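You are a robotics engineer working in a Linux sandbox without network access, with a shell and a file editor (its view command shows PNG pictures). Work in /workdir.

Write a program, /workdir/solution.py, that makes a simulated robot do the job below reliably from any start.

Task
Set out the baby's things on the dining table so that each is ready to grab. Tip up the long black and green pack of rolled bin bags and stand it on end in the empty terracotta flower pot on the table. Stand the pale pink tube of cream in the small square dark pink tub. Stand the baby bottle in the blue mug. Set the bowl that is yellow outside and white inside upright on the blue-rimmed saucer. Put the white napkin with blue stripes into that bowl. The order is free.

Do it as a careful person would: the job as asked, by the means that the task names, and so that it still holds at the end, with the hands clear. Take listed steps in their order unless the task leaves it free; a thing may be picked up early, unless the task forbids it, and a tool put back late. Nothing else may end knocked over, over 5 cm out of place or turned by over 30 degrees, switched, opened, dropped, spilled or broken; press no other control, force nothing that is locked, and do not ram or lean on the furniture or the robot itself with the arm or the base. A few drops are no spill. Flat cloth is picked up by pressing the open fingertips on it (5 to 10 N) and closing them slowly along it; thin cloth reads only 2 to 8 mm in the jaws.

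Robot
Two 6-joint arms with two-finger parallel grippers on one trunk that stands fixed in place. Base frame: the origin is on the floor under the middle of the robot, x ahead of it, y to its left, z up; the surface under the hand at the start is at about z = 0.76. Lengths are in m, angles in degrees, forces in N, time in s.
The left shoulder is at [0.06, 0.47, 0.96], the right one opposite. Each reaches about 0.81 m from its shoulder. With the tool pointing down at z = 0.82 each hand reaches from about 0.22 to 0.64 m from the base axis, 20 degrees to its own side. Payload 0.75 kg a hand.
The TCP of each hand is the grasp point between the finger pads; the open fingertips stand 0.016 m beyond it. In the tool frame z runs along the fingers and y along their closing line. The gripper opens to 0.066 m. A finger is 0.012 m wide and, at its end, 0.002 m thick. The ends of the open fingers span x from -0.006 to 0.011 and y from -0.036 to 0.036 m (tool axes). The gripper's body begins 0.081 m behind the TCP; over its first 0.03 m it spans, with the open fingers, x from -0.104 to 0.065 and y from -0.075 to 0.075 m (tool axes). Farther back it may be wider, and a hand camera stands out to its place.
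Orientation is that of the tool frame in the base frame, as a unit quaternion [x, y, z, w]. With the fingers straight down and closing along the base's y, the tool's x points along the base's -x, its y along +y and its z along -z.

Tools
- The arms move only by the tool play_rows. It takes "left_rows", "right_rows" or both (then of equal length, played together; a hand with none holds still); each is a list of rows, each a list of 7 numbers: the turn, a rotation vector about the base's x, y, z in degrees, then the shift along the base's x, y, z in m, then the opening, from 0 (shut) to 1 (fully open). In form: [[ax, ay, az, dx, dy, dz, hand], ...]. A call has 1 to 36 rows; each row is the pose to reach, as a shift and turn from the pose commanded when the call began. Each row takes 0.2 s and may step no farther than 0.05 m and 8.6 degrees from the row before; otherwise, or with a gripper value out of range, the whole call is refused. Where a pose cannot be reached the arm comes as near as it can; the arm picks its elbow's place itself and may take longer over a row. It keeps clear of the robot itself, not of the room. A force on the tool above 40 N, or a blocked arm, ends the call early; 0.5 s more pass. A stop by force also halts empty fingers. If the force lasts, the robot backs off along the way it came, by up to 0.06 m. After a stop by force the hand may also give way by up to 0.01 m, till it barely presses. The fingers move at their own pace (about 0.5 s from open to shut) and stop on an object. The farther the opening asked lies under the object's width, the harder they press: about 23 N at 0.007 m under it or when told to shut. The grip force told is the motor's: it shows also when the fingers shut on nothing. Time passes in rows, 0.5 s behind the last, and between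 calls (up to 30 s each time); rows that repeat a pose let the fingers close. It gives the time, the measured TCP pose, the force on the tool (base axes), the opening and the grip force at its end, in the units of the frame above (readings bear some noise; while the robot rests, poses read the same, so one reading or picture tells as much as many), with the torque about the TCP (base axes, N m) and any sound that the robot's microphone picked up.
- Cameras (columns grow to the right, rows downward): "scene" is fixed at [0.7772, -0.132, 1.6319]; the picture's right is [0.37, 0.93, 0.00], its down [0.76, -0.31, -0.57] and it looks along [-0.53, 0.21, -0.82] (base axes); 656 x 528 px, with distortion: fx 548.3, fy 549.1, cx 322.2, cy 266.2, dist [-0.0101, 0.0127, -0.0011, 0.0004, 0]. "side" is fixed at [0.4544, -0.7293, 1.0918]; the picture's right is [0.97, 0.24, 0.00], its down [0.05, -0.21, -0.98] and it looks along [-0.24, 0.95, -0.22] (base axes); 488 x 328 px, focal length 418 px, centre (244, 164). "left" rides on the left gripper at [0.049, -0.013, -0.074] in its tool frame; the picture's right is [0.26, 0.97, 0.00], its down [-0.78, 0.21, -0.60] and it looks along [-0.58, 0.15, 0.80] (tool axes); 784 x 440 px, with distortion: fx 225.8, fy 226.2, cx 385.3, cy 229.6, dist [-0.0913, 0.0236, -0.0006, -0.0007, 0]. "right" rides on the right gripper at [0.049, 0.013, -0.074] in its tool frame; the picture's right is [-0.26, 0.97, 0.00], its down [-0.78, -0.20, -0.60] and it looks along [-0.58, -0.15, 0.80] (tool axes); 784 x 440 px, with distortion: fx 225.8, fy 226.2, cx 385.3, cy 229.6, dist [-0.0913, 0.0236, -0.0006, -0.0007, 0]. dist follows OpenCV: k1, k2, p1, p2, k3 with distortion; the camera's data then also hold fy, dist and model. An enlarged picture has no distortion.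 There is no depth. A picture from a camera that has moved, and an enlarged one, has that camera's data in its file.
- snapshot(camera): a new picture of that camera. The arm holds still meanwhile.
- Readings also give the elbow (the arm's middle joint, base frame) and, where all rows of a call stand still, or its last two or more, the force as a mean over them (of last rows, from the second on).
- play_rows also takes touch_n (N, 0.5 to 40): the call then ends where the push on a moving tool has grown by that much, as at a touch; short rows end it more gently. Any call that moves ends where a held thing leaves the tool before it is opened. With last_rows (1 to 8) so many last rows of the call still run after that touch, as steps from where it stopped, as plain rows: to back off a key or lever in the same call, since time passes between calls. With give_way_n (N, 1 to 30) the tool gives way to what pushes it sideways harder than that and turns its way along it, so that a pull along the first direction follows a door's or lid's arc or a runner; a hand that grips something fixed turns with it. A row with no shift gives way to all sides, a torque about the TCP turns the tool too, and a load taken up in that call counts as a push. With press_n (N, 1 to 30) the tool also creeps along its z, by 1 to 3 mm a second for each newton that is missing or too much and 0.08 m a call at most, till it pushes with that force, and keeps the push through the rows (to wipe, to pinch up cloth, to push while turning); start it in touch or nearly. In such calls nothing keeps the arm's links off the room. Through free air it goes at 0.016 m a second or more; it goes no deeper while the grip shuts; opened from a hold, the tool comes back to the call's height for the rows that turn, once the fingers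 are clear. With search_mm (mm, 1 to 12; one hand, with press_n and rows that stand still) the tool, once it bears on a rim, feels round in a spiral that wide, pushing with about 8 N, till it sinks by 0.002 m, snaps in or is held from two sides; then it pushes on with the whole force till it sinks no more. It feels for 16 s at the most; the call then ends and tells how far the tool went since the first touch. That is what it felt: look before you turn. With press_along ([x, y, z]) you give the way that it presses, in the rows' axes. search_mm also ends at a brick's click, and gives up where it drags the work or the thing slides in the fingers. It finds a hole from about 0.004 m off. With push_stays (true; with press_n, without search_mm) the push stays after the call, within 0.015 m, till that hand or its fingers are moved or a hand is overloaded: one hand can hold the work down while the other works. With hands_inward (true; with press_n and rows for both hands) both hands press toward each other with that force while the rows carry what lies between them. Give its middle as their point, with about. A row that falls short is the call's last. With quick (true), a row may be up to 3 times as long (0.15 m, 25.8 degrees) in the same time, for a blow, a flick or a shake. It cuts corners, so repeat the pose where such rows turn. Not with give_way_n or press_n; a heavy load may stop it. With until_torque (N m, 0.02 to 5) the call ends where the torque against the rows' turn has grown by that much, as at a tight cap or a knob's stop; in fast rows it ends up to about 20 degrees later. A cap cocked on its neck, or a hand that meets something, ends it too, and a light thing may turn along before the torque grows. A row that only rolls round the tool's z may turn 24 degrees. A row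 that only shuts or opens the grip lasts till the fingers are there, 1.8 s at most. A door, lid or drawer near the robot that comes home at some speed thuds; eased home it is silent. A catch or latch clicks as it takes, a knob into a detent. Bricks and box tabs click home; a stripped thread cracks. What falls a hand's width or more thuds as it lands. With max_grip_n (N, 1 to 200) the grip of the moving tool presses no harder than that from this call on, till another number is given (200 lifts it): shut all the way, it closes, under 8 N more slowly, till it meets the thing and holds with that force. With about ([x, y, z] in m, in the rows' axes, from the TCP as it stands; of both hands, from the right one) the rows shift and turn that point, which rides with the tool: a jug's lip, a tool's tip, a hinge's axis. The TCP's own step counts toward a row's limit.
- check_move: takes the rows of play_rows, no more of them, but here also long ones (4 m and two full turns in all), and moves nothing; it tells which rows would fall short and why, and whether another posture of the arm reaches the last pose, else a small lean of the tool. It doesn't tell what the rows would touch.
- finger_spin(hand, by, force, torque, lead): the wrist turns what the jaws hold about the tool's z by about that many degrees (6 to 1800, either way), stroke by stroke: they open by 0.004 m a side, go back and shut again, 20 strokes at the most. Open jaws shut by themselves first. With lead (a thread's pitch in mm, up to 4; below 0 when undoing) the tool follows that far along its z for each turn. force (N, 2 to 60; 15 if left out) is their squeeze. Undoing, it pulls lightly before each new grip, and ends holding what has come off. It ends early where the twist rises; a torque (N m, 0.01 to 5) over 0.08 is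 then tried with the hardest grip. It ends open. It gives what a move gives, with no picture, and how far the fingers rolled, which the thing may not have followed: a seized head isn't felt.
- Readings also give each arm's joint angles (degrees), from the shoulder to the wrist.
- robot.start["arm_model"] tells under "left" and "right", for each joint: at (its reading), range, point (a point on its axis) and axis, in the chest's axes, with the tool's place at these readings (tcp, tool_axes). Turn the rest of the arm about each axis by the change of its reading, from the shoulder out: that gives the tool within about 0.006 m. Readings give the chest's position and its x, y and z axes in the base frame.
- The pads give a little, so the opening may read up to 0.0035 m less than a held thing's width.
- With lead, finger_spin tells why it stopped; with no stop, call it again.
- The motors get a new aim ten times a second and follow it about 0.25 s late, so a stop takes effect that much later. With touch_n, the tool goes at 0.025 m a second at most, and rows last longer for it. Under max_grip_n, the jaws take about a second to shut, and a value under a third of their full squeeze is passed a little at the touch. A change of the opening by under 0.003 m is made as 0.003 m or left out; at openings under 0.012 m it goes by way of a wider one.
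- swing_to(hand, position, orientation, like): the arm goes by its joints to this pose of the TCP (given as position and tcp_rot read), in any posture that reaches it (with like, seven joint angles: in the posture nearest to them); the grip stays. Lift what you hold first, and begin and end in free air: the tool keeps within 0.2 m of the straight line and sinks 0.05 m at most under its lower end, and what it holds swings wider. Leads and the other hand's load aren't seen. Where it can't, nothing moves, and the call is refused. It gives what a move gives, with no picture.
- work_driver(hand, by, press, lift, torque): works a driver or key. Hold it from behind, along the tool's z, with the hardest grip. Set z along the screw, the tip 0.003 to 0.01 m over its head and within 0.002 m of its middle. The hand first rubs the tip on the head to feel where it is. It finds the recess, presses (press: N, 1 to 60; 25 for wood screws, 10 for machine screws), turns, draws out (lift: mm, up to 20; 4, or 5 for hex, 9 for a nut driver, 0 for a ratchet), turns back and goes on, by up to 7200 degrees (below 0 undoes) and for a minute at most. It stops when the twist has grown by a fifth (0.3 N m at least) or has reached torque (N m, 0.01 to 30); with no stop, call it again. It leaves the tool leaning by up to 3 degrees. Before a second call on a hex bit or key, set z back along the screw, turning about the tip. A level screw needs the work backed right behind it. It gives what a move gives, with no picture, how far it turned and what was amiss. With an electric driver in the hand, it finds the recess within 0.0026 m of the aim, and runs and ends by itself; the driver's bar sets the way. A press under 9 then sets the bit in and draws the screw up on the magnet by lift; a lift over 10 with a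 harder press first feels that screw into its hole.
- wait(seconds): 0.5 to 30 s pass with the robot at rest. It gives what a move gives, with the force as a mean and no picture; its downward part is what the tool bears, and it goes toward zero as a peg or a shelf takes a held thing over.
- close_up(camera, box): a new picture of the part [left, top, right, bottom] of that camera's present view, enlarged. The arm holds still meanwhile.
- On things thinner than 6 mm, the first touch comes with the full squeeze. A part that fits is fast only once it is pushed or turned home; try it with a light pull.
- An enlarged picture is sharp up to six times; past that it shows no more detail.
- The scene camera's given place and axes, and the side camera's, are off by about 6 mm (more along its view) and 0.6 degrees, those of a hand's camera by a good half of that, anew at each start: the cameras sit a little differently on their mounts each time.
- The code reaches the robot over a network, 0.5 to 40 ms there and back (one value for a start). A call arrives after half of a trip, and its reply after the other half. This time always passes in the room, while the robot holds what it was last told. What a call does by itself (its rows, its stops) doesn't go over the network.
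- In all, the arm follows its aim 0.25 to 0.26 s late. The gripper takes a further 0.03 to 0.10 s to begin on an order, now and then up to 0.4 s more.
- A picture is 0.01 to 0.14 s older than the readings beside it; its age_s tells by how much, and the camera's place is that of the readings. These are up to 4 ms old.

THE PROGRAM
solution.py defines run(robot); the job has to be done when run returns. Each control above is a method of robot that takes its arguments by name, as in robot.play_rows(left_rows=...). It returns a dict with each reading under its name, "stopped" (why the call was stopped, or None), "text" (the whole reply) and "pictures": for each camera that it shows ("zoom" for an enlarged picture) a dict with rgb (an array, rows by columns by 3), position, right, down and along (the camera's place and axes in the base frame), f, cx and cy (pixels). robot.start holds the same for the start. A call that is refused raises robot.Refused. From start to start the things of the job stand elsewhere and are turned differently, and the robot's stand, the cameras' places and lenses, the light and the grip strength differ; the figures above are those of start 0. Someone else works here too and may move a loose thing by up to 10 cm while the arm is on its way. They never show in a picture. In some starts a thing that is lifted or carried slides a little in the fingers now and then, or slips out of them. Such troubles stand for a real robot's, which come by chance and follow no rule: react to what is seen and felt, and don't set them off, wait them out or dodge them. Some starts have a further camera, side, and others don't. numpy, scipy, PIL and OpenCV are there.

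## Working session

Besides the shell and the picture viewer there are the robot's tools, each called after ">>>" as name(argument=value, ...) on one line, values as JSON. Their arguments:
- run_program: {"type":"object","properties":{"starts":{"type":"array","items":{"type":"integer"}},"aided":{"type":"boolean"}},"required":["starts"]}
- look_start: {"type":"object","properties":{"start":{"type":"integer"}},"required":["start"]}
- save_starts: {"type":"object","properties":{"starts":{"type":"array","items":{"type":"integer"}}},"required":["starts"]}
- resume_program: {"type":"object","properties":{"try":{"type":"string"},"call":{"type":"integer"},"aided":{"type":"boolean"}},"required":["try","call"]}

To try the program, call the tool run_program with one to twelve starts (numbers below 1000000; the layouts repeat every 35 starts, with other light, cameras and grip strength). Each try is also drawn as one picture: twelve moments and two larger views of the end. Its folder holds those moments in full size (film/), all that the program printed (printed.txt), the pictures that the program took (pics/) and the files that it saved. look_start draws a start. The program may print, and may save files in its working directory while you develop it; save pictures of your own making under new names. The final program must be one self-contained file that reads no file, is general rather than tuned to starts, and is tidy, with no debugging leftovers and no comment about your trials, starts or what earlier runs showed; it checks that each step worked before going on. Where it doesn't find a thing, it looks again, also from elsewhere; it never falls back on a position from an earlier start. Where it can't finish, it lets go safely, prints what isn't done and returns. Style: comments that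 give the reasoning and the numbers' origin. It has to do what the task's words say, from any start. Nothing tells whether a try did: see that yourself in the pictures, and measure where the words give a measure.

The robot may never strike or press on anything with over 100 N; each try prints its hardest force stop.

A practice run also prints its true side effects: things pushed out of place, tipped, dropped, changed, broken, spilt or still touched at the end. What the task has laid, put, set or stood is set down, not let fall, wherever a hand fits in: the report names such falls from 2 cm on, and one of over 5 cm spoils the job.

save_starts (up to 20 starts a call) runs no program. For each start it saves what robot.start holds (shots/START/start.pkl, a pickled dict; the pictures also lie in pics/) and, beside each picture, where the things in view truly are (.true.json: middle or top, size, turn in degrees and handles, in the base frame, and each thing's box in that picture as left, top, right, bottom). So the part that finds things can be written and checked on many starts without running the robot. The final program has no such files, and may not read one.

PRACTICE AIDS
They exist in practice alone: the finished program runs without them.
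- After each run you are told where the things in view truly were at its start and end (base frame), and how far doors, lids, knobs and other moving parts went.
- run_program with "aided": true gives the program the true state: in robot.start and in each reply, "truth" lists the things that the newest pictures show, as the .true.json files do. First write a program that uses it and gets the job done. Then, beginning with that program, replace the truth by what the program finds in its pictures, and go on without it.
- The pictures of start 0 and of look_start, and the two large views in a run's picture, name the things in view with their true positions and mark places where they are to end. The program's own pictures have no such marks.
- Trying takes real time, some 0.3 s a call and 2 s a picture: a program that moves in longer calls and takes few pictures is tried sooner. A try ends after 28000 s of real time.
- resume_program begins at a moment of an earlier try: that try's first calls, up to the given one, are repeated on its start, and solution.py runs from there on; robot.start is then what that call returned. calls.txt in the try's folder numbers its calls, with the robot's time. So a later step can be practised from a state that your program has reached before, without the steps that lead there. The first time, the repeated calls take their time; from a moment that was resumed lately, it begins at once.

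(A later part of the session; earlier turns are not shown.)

View /workdir/view/ends_036.png

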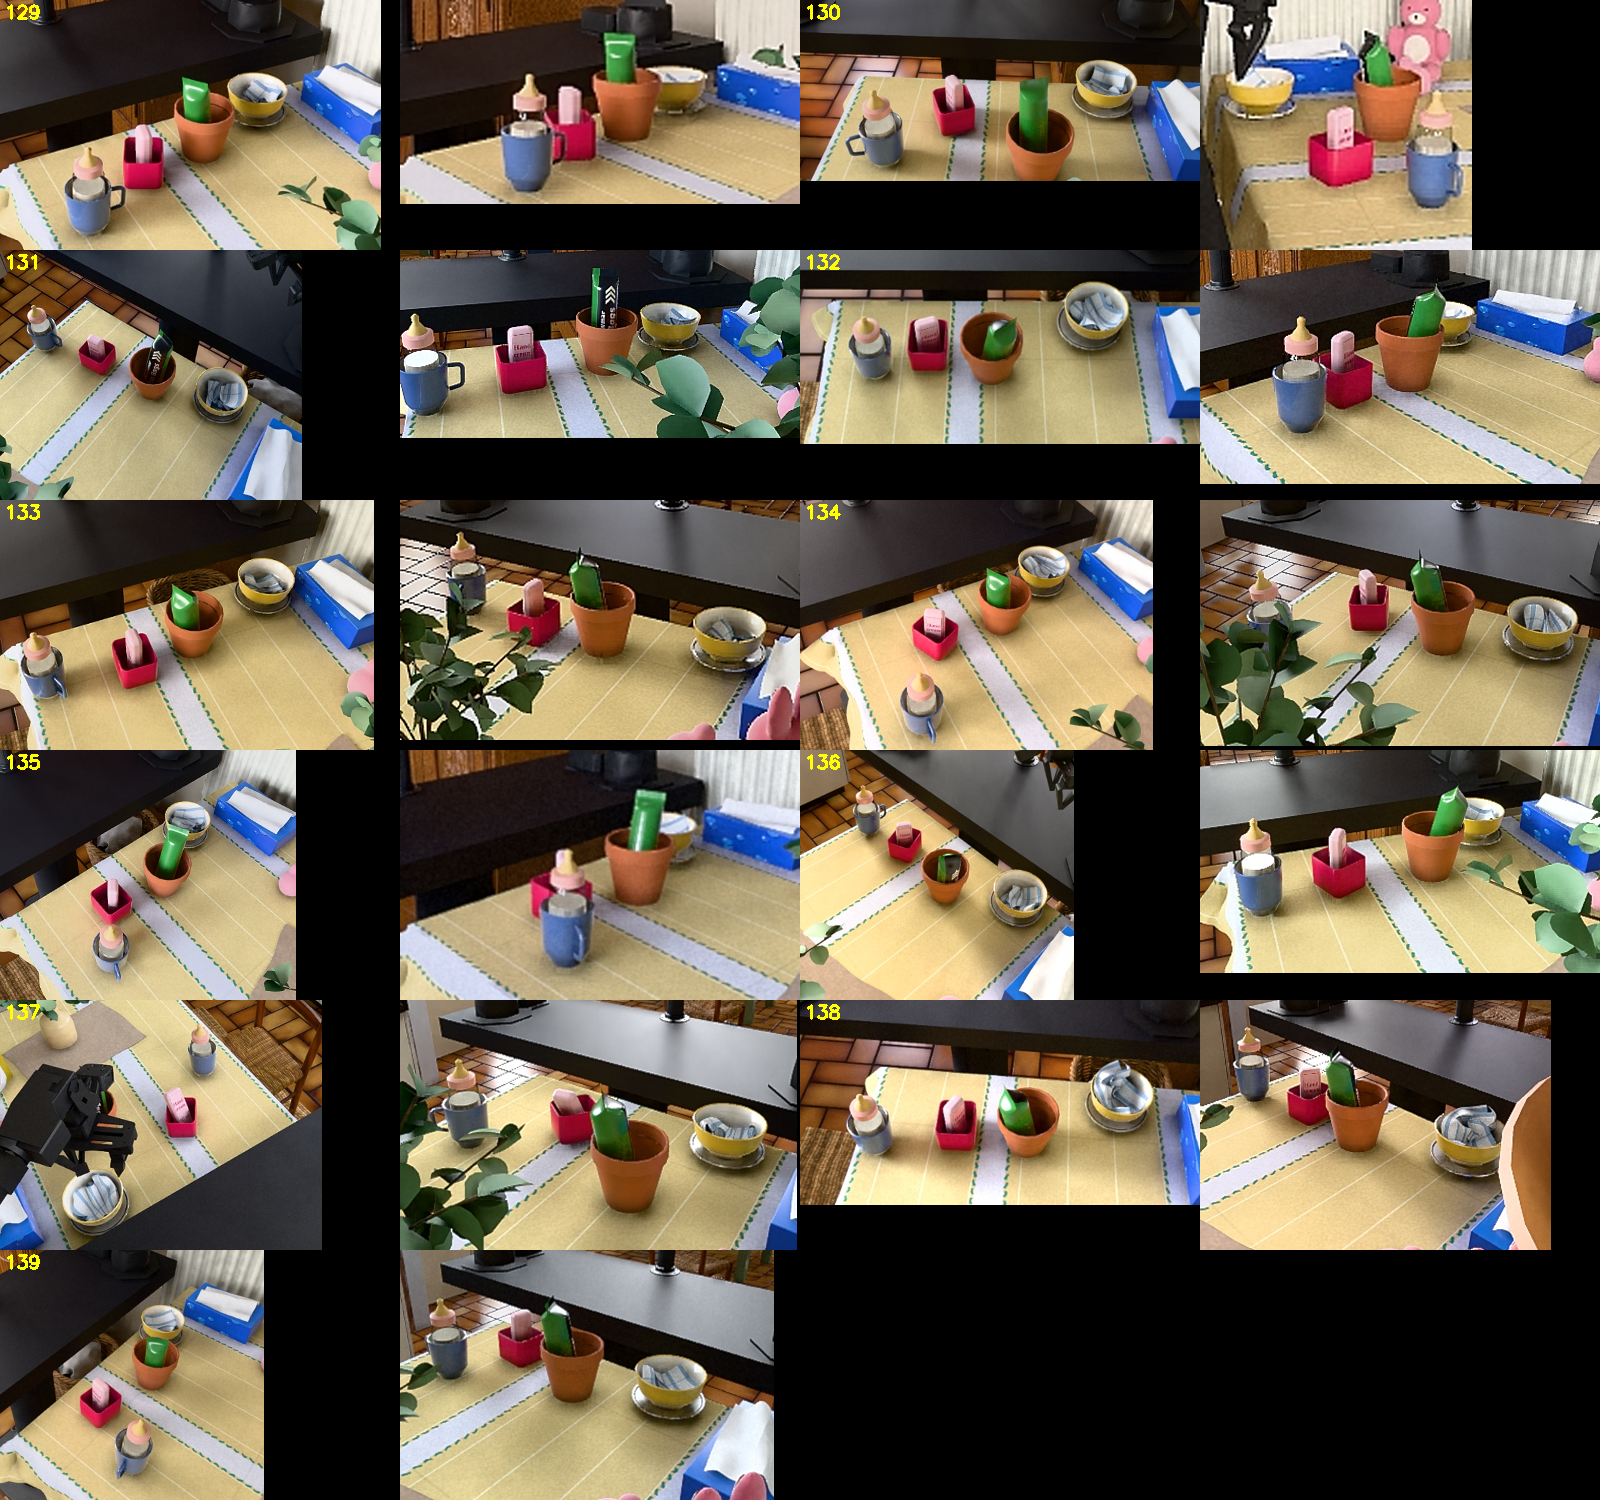

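View /workdir/view/s132.png

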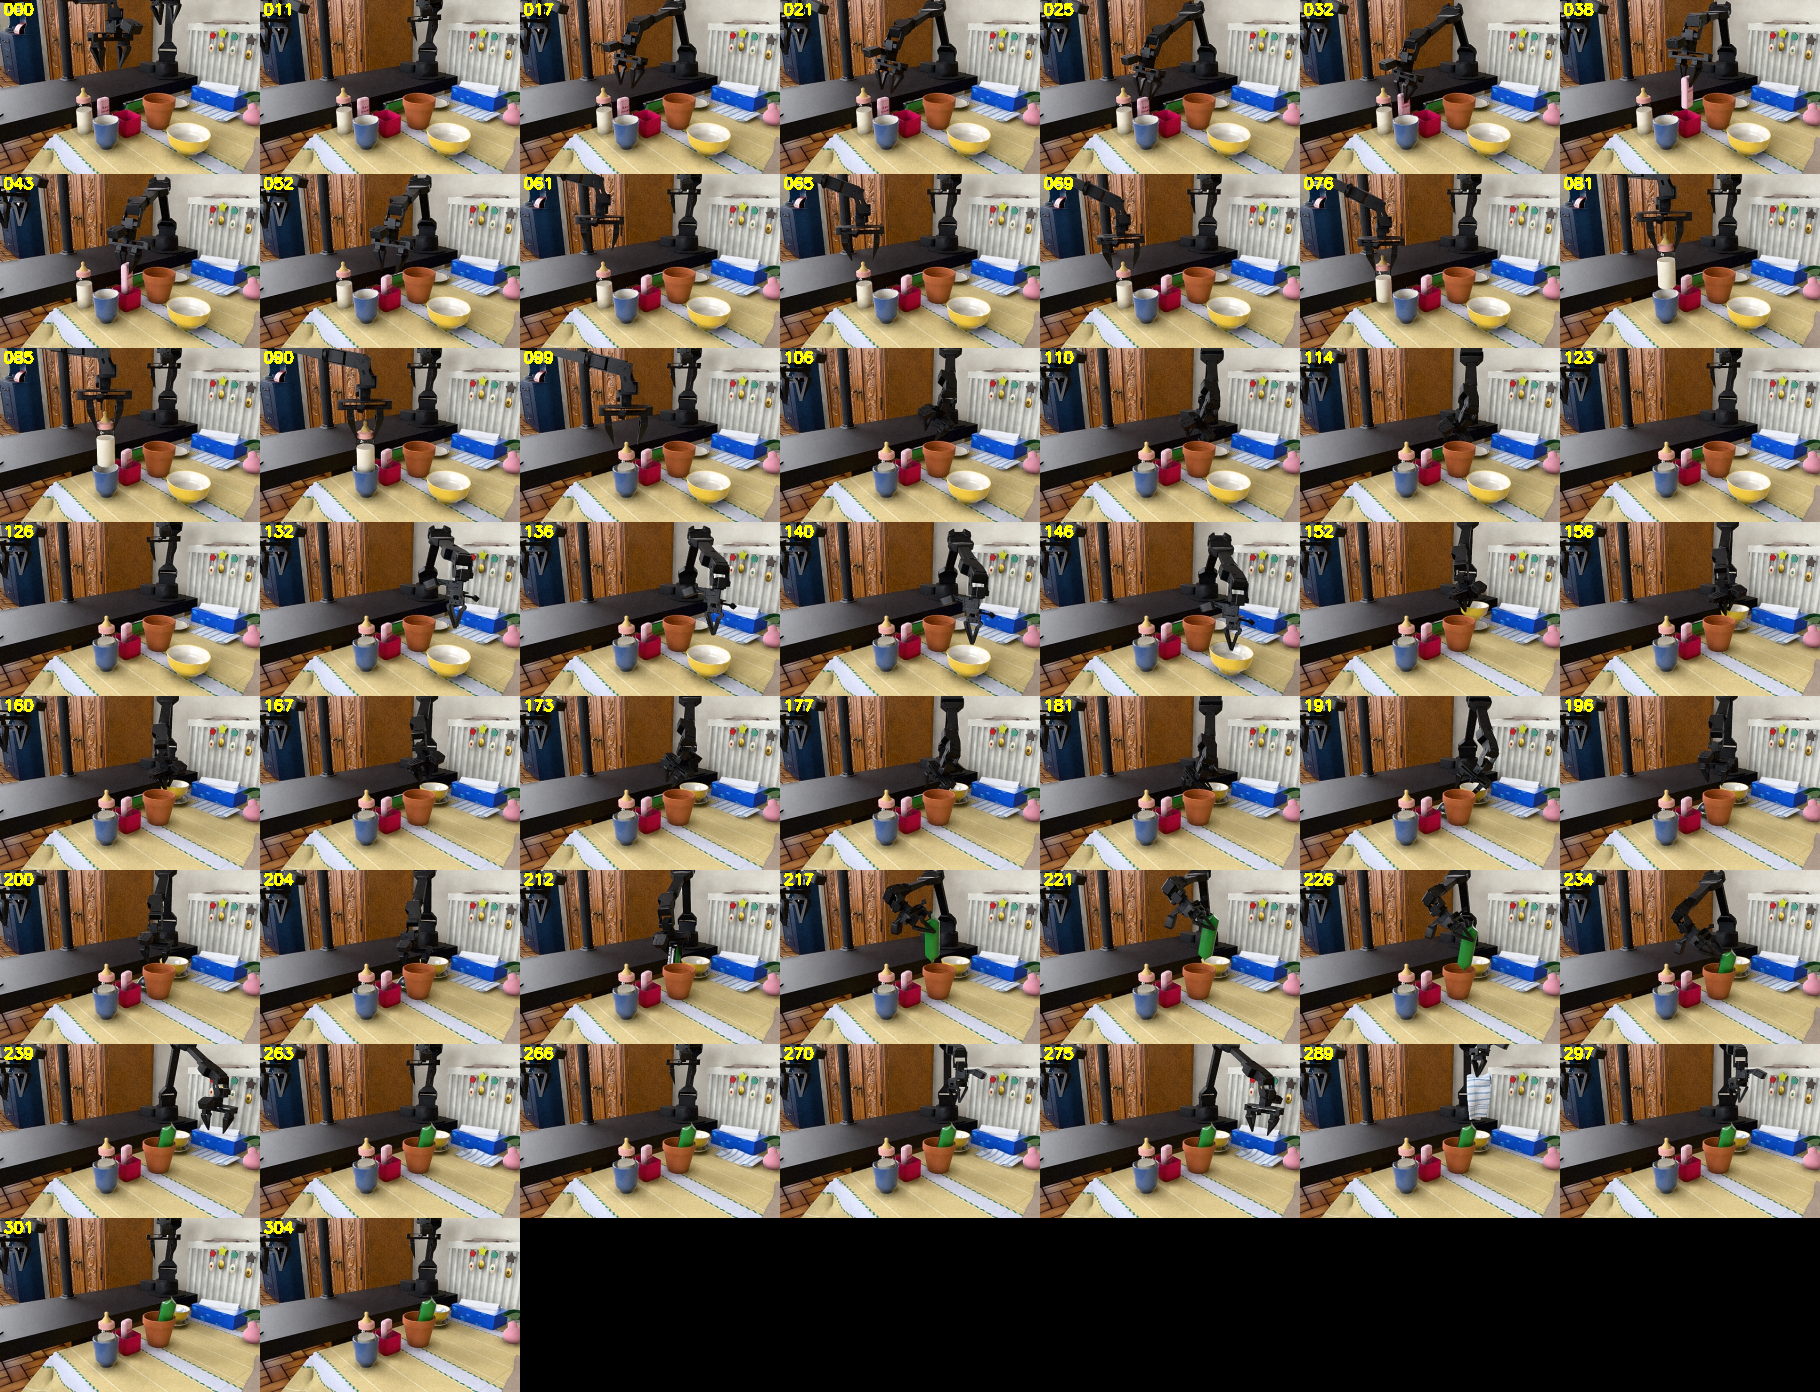

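View /workdir/view/s137.png

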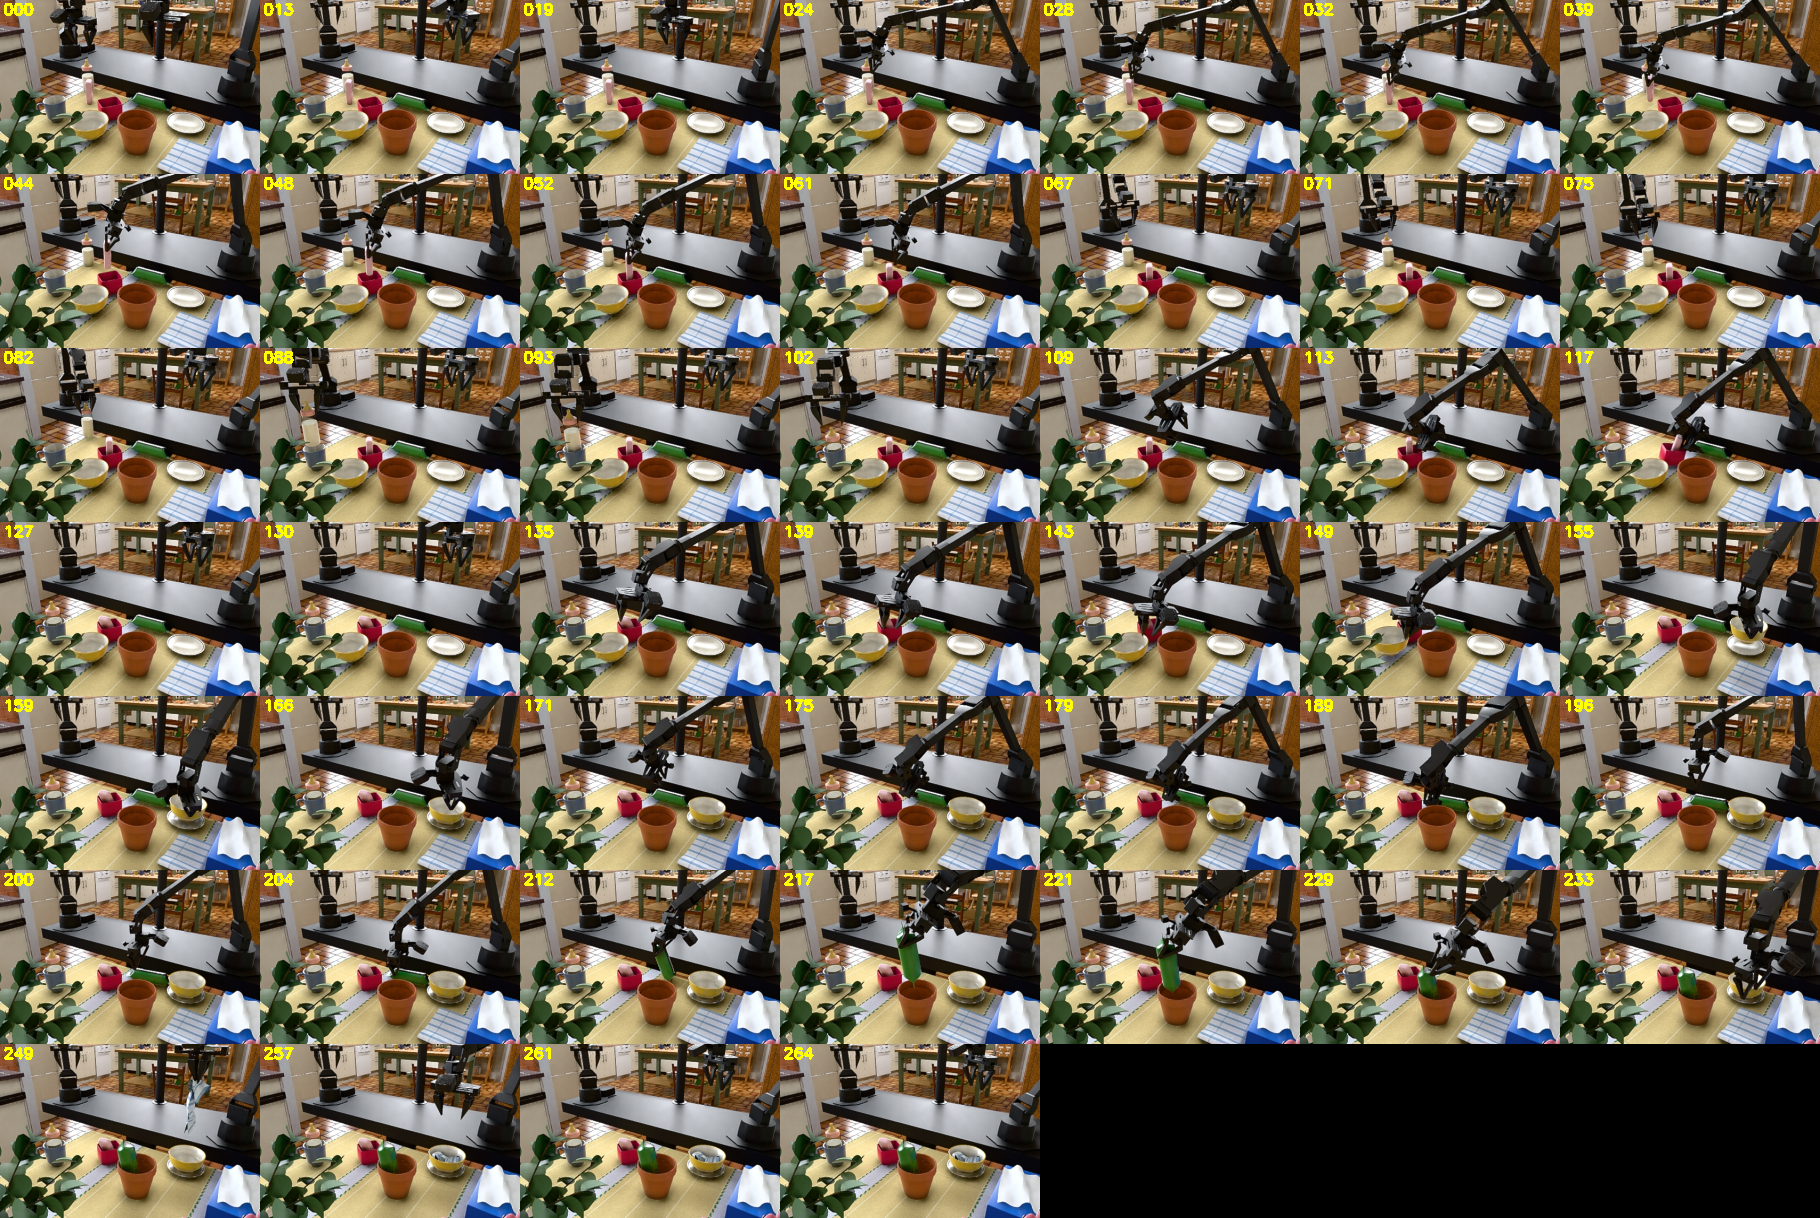

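```bash
cd /workdir && wc -l src/* && cat build.sh && cat src/d_plan.py
```

```text
  178 src/a_shapes.py
  410 src/b_view.py
  160 src/c_arm.py
  278 src/d_plan.py
  205 src/e_world.py
  409 src/f_job.py
 1640 total
#!/bin/bash
cd /workdir
if [ "$1" = final ]; then cat src/[a-z]_*.py > solution.py; else cat src/[a-z]_*.py $1 dev/debug.py > solution.py; fi
python3 -c "import ast;ast.parse(open('solution.py').read())" && wc -l solution.py


# ----------------------------------------------------------------- planning

# Room to keep free beyond the shapes above: the mug's handle, whichever way it points, and the bottle's neck.
KEEP_OFF = {"mug": [Part(rings((50, 18), (70, 38), (70, 60), (52, 77), n=16))],
            "bottle": [Part(rings((27, 80), (24, 120), n=16))]}
BODY_SKIN = np.vstack([skin(points, 0.02) for points in HAND_BODY])
FOREARM_SKIN = skin(FOREARM, 0.025)
SKINS = {name: np.vstack([skin(part.points, 0.015) for part in parts if part.planes is not None])
         for name, parts in SHAPES.items()}

# For each thing: where it goes, the height of its foot there, and its grip force in N.
JOBS = {"tube": ("tub", 0.004, 12), "bottle": ("mug", 0.011, 20), "pack": ("pot", 0.007, 30), "bowl": ("saucer", 0.010, 30)}
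STAND_OFF = 0.06        # the hand comes and leaves along its fingers by this much
LIFT = 0.03
YAWS = np.arange(0, 360, 10)
TOO_TIGHT = 100         # a cost from which a move would touch something


def hand_skin(width):
    return np.vstack([BODY_SKIN] + [skin(points, 0.012) for points in fingers(width)])


def unease(clearance):
    """Cost of passing this near to something; places are known to some 3 mm."""
    return 20 * np.exp(-np.maximum(clearance, -0.005) / 0.008) + 100 * (clearance < 0.002)


def overhang(table, points):
    """Cost of leaving a thing with its middle near or beyond the rim of what is known to be table."""
    return 300 * np.maximum(table.distance(points) + 0.01, 0)


class Room:
    """Distance to the nearest obstacle, up to FAR, on a grid over the table."""
    CELL, FAR = 0.004, 0.044
    LOW, SIZE = np.array([0.0, -0.4, 0.75]), np.array([190, 270, 70])

    def __init__(self, things):
        axes = [(low + self.CELL * np.arange(n)).astype(np.float32) for low, n in zip(self.LOW, self.SIZE)]
        x, y, z = np.meshgrid(*axes, indexing="ij", sparse=True)
        plate = np.hypot(np.maximum(x - PLATE_EDGE[0], 0), np.maximum(z - PLATE_EDGE[1], 0))
        # The far side of the table is taken by a plant and, toward the wall on the left, by soft toys.
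        beyond = np.minimum(np.minimum(0.72 - x, 0.65 - y), np.maximum(0.61 - x, 0.38 - y))
        # The table's height is known exactly, so a third of the usual distance will do there.
        self.grid = np.minimum(np.minimum(plate, 3 * (z - TABLE)), np.minimum(beyond, self.FAR))
        for thing in things:
            for part in SHAPES[thing.name] + KEEP_OFF.get(thing.name, []):
                if part.planes is not None:
                    corners = thing.pose.apply(part.points)
                    region = tuple(map(slice, self.cell(corners.min(0) - self.FAR), self.cell(corners.max(0) + self.FAR)))
                    points = np.stack(np.meshgrid(*(a[r] for a, r in zip(axes, region)), indexing="ij"), -1)
                    self.grid[region] = np.minimum(self.grid[region], part.distance(thing.pose.local(points)))

    def cell(self, points):
        return np.clip(((points - self.LOW) / self.CELL + 0.5).astype(int), 0, self.SIZE - 1)

    def clearance(self, poses, points):
        return self.grid[tuple(np.moveaxis(self.cell(poses.apply(points)), -1, 0))].min(-1)

    def cost(self, side, poses, points):
        """Cost of each of an array of tool poses: infinite out of reach; high near obstacles and joint limits,
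        with the arm stretched, and with the forearm rolled, where the wrist's play makes the hand's pose less sure."""
        q = joints(poses, side)
        margin = joint_margin(q)
        cost = np.full(len(q), np.inf)
        for some in np.array_split(np.flatnonzero(margin > 0), 1 + len(q) // 500):
            clear = np.minimum(self.clearance(poses[some], points), self.clearance(links(q[some], side)[1], FOREARM_SKIN))
            cost[some] = unease(clear) + 2 * np.exp(-margin[some] / np.radians(6)) + 0.7 * abs(q[some, 3])
        return cost + np.exp((STRAINED - q[:, 2]) / np.radians(7))

    def visit_cost(self, side, tools, points, rise):
        """Cost of coming to the tool poses along the fingers and of rising from them, or the other way round."""
        cost = self.cost(side, tools, points)
        some = np.flatnonzero(cost < np.inf)
        for by in (STAND_OFF / 2, STAND_OFF):
            cost[some] = np.maximum(cost[some], self.cost(side, tools[some].backed(by), points))
        cost[some] += self.cost(side, tools[some].shifted(rise * UP), points)
        return cost


def middle(thing):
    return thing.pose.apply(HEIGHT[thing.name] / 2 * UP)


def end_for_end(name):
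    return Pose(HEIGHT[name] * UP, turn("x", 180))


def footings(thing):
    """Frames with the origin at the end that is to be the foot and z toward the other end; x is up
    where the thing lies. Only the pack may stand on either end."""
    ends = [thing.pose, thing.pose * end_for_end(thing.name)]
    if not thing.lying:
        return [min(ends, key=lambda end: end.p[2])]
    return [end * Pose(R=turn("z", np.degrees(np.arctan2(end.R[2, 1], end.R[2, 0]))))
            for end in ends[:1 + (thing.name == "pack")]]


def grip_poses(height, around, tilt, flip=0):
    """Tool poses on a thing's axis. At tilt 0 the fingers point to the foot, at 90 square across the axis."""
    return Pose(height[:, None] * UP, turn("z", around) @ turn("y", tilt) @ DOWN @ turn("z", flip))


# The pack is held on the full roll, far enough up to keep the fingers over the pot's rim and its end
# clear of the palm; the bottle by its collar; the tube near its top.
GRIP_HEIGHTS = {"pack": [0.133, 0.143], "bottle": [0.124], "tube": [0.092]}


def grips(name, lying):
    """Ways to hold a thing, in the frame of its footing: the tool poses as it is taken and as it is
    carried, the cost of each, and the opening to come with."""
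    tilts = np.arange(-90, 91, 7.5)
    if name == "bowl":      # the wall 9 mm under the rim, where it leans out by 16 degrees
        around, tilt, flip = grid(YAWS, tilts[abs(tilts) < 55], [0, 180])
        wall = Pose(R=turn("z", around)) * Pose((0, 0.061, 0.056), turn("x", -16))
        poses = wall * grip_poses(0 * tilt, 0, tilt, flip)
        return poses, poses, (tilt / 25) ** 2, np.full(len(tilt), 0.036)
    if lying:
        # The camera had best be on the side that sees the thing (flip 0).
        around, tilt, last, flip, height = grid(np.arange(-15, 16, 5), tilts[tilts >= 45], [30, 45], [0, 180], GRIP_HEIGHTS[name])
        last = tilt if name == "tube" else last
        back = max(0.025 - LYING[name][1], 0) / np.sin(np.radians(tilt))        # keeps the fingertips off the table
        taken, held = (grip_poses(height, around, each, flip).backed(back) for each in (tilt, last))
        cost, width = (around / 15) ** 2 + flip / 60 + ((tilt - last) / 60) ** 2, np.full(len(tilt), WIDEST)
    else:
        around, tilt, height = grid(np.arange(0, 360, 15 if name == "bottle" else 90), tilts, GRIP_HEIGHTS[name])
        taken = held = grip_poses(height, around, tilt)
        across = (name == "tube") & (around % 180 == 0)     # across its thickness the tube has twice the play
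        cost, width = (tilt / 50) ** 2 + 2.0 * ~across, np.where(across, 0.056, WIDEST)
    for poses in (taken, held):
        cost = cost + unease(np.min([part.distance(poses.apply(BODY_SKIN)).min(-1) for part in SHAPES[name][:2]], 0)) / 2
    return taken, held, cost, width


def swings(thing):
    """Held lightly near one end, a lying thing swings down between the pads as that end is raised.
    Only the tube is too light for that: it is lifted as it lies and turned in the air."""
    return thing.lying and thing.name != "tube"


def tipping(thing, footing, taken, held):
    """Tool poses, straight up, that raise a lying thing to 65 degrees while its foot stays on the table.

    First it swings in the fingers, while gravity's lever is long; then the hand turns with it."""
    angles = np.linspace(0, 65, 9)
    turned = footing * Pose(R=turn("y", angles))
    lowest = turned.apply(footing.local(thing.pose.apply(SKINS[thing.name])))[..., 2].min(1)
    swing = taken.step_to(held)
    tools = turned * taken.stepped(np.minimum(np.radians(angles) / (np.linalg.norm(swing[:3]) + 1e-6), 1)[:, None] * swing)
    return Pose(tools.p[0] + (tools.p[:, 2] - tools.p[0, 2] + lowest[0] - lowest)[:, None] * UP, tools.R)


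def hover_height(name):
    """Height above its seat at which the thing's foot clears the rim by 20 mm."""
    return HEIGHT[JOBS[name][0]] - JOBS[name][1] + 0.02


def seats(name):
    """The ways in which the thing's footing can end, in its holder's frame. The pack cannot stand free on its
    sealed edge: it is leant against the pot's rim, with its foot toward that side so that it stays steep."""
    yaw, toward = grid(YAWS, [-1, 1] if name == "pack" else [0])
    return Pose(JOBS[name][1] * UP, turn("z", yaw)) * Pose(np.outer(toward, [0.01, 0, 0]), turn("y", 9 * toward))


class Plan:
    """One way to take a thing: the arm and its opening, the thing's footing (in its own frame), and the
    tool's pose on that footing as the thing is taken and as it is carried."""

    def __init__(self, cost=np.inf, side=None, width=None, footing=None, taken=None, held=None):
        self.cost, self.side, self.width = cost, side, width
        self.footing, self.taken, self.held = footing, taken, held

    def grasp(self, thing):
        return thing.pose * self.footing * self.taken

    def raising(self, thing):
        """Tool poses from the grasp until the thing is on end, with its foot still where it rests."""
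        if swings(thing):
            return tipping(thing, thing.pose * self.footing, self.taken, self.held)
        return stack([self.grasp(thing)] * 2)


def taking_costs(thing, room, choices, failed=()):
    """For each arm, footing and opening, the cost of all the grips; those like a failed plan's cost more."""
    taken, _, own_cost, widths = choices
    for side in SHOULDER:
        for footing in footings(thing):
            for width in np.unique(widths):
                these = np.flatnonzero((widths == width) & (own_cost < 20))
                tools = footing * taken[these]
                cost = own_cost[these] + room.visit_cost(side, tools, hand_skin(width), LIFT)
                for plan in failed:
                    cost += 4 * (plan.side == side) * (abs(tools.R - plan.grasp(thing).R).max((1, 2)) < 0.25)
                order = np.argsort(cost)
                yield side, footing, width, these[order], cost[order]


def plan_move(thing, holder, room, failed=()):
    """The cheapest way to take the thing and to set it into its holder."""
    name, best = thing.name, Plan()
    taken, held, _, _ = choices = grips(name, thing.lying)
    for side, footing, width, these, cost in taking_costs(thing, room, choices, failed):
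        points = hand_skin(width)
        for k, so_far in zip(these[:60], cost):
            if so_far + 1 >= best.cost:
                break
            plan = Plan(so_far, side, width, thing.pose.inv() * footing, taken[k], held[k])
            path, placed = plan.raising(thing), holder.pose * seats(name) * held[k]
            swing = abs(joints(placed, side) - joints(path[-1], side)).max(1)
            plan.cost += (room.visit_cost(side, placed, points, hover_height(name)) + 0.5 * swing).min()
            plan.cost += room.cost(side, path[1:], points).max() if swings(thing) else 0
            best = min(best, plan, key=lambda each: each.cost)
    return best


# Where a lying thing is pinched to draw it out: tilts, heights from its footing, and how far short of its axis.
PINCHES = {"pack": ([60, 75, 90], [0.105, 0.125, 0.145], [0.008, 0.012]),
           "bottle": ([60, 90, 120], [0.015, 0.04, 0.07, 0.124], [0.004, 0.012]),
           "tube": ([60, 90, 120], [0.015, 0.055, 0.095], [0.012])}


def plan_drag(thing, room, table, failed=()):
    """Close to the base plate or to other things there is no room to take a lying thing and tip it up.
    A shallow, slanting pinch anywhere along it is enough to draw it out. Returns that pinch and where to take it."""
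    name, best = thing.name, Plan()
    around, flip, tilt, height, back = grid(np.arange(-40, 41, 5), [0, 180], *PINCHES[name])
    pinches = grip_poses(height, around, tilt, flip).backed(back)
    cost = (around / (10 if name == "tube" else 30)) ** 2 + 200 * back + 20 * abs(height - HEIGHT[name] / 2)
    choices = pinches, pinches, cost, np.full(len(back), WIDEST if name == "bottle" else 0.06)
    for side, footing, width, these, cost in taking_costs(thing, room, choices, failed):
        if cost[0] < best.cost:
            best = Plan(cost[0], side, width, thing.pose.inv() * footing, pinches[these[0]])
    if best.cost > TOO_TIGHT:
        return Plan(), None
    pinch, body = best.grasp(thing), thing.pose.apply(SKINS[name])
    yaw, dx, dy = grid([-40, -20, -10, 0, 10, 20, 40], np.arange(-0.07, 0.071, 0.01), np.arange(-0.08, 0.081, 0.02))
    goals = Pose(pinch.p + np.c_[dx, dy, 0 * dx], turn("z", yaw) @ pinch.R)
    body = pinch.local(body[body[:, 2] > TABLE + 0.012])
    cost = 30 * np.hypot(dx, dy) + abs(yaw) / 20 + room.visit_cost(best.side, goals, hand_skin(best.width), LIFT) / 2
    cost += overhang(table, goals.apply(pinch.local(middle(thing))[None])[:, 0])
    for poses in (pinch.stepped(pinch.step_to(goals) / 2), goals):
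        cost += (unease(room.clearance(poses, body)) + room.cost(best.side, poses, hand_skin(0.05))) / 2
    choices = grips(name, True)
    few = np.argsort(cost)[:50]
    drawn = [Body(goals[k] * pinch.inv() * thing.pose, name) for k in few]
    later = [min(costs[0] for *_, costs in taking_costs(each, room, choices)) for each in drawn]
    return best, goals[few[np.argmin(cost[few] + 2 * np.array(later))]]


def within_reach(poses, side, stretch=STRETCH):
    """The poses, drawn level toward the shoulder as far as the arm's length asks."""
    wrist = poses.backed(TO_TCP).p - SHOULDER[side]
    allowed = np.sqrt(np.maximum(stretch ** 2 - wrist[..., 2:] ** 2, 1e-4))
    return poses.shifted(wrist * [1, 1, 0] * np.minimum(allowed / np.linalg.norm(wrist[..., :2], axis=-1, keepdims=True) - 1, 0))


def plan_route(side, start, end, room, points):
    """A path up, across and down: the lowest and shortest that keeps the points (tool frame) clear.

    The hand turns as it would with all joints running evenly, so no joint meets its limit on the way."""
    s = np.linspace(0, 1, 30)[:, None]
    turned = links(joints(start, side) * (1 - s) + joints(end, side) * s, side)[2].R
    aside = np.sin(np.pi * s) * unit(np.cross(UP, end.p - start.p))
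    best = (np.inf, None)
    for bulge in (0, 0.05, -0.05, 0.1, -0.1, 0.15, -0.15):
        level = Pose(start.p * (1 - s) + end.p * s + bulge * aside, turned)
        lowest = level.apply(points)[..., 2:].min(1)
        for floor, stretch in zip(*grid(TABLE + np.arange(0.035, 0.26, 0.02), [STRETCH, EASY_STRETCH])):
            across = within_reach(level.shifted(np.maximum(floor - lowest, 0) * UP), side, stretch)
            path = stack([*straight(start, across[0])[:-1], *across, *straight(across[-1], end)[1:]])
            lengths = np.linalg.norm(np.diff(path.p, axis=0), axis=1)
            cost = np.minimum(room.cost(side, path, points), 1000)[1:]
            jump = abs(np.diff(joints(path, side), axis=0)).max()
            total = (cost * (lengths + 0.002)).sum() / 0.05 + 8 * lengths.sum() + 1000 * (jump > 0.6)
            best = min(best, (total, path), key=lambda pair: pair[0])
    return best
```

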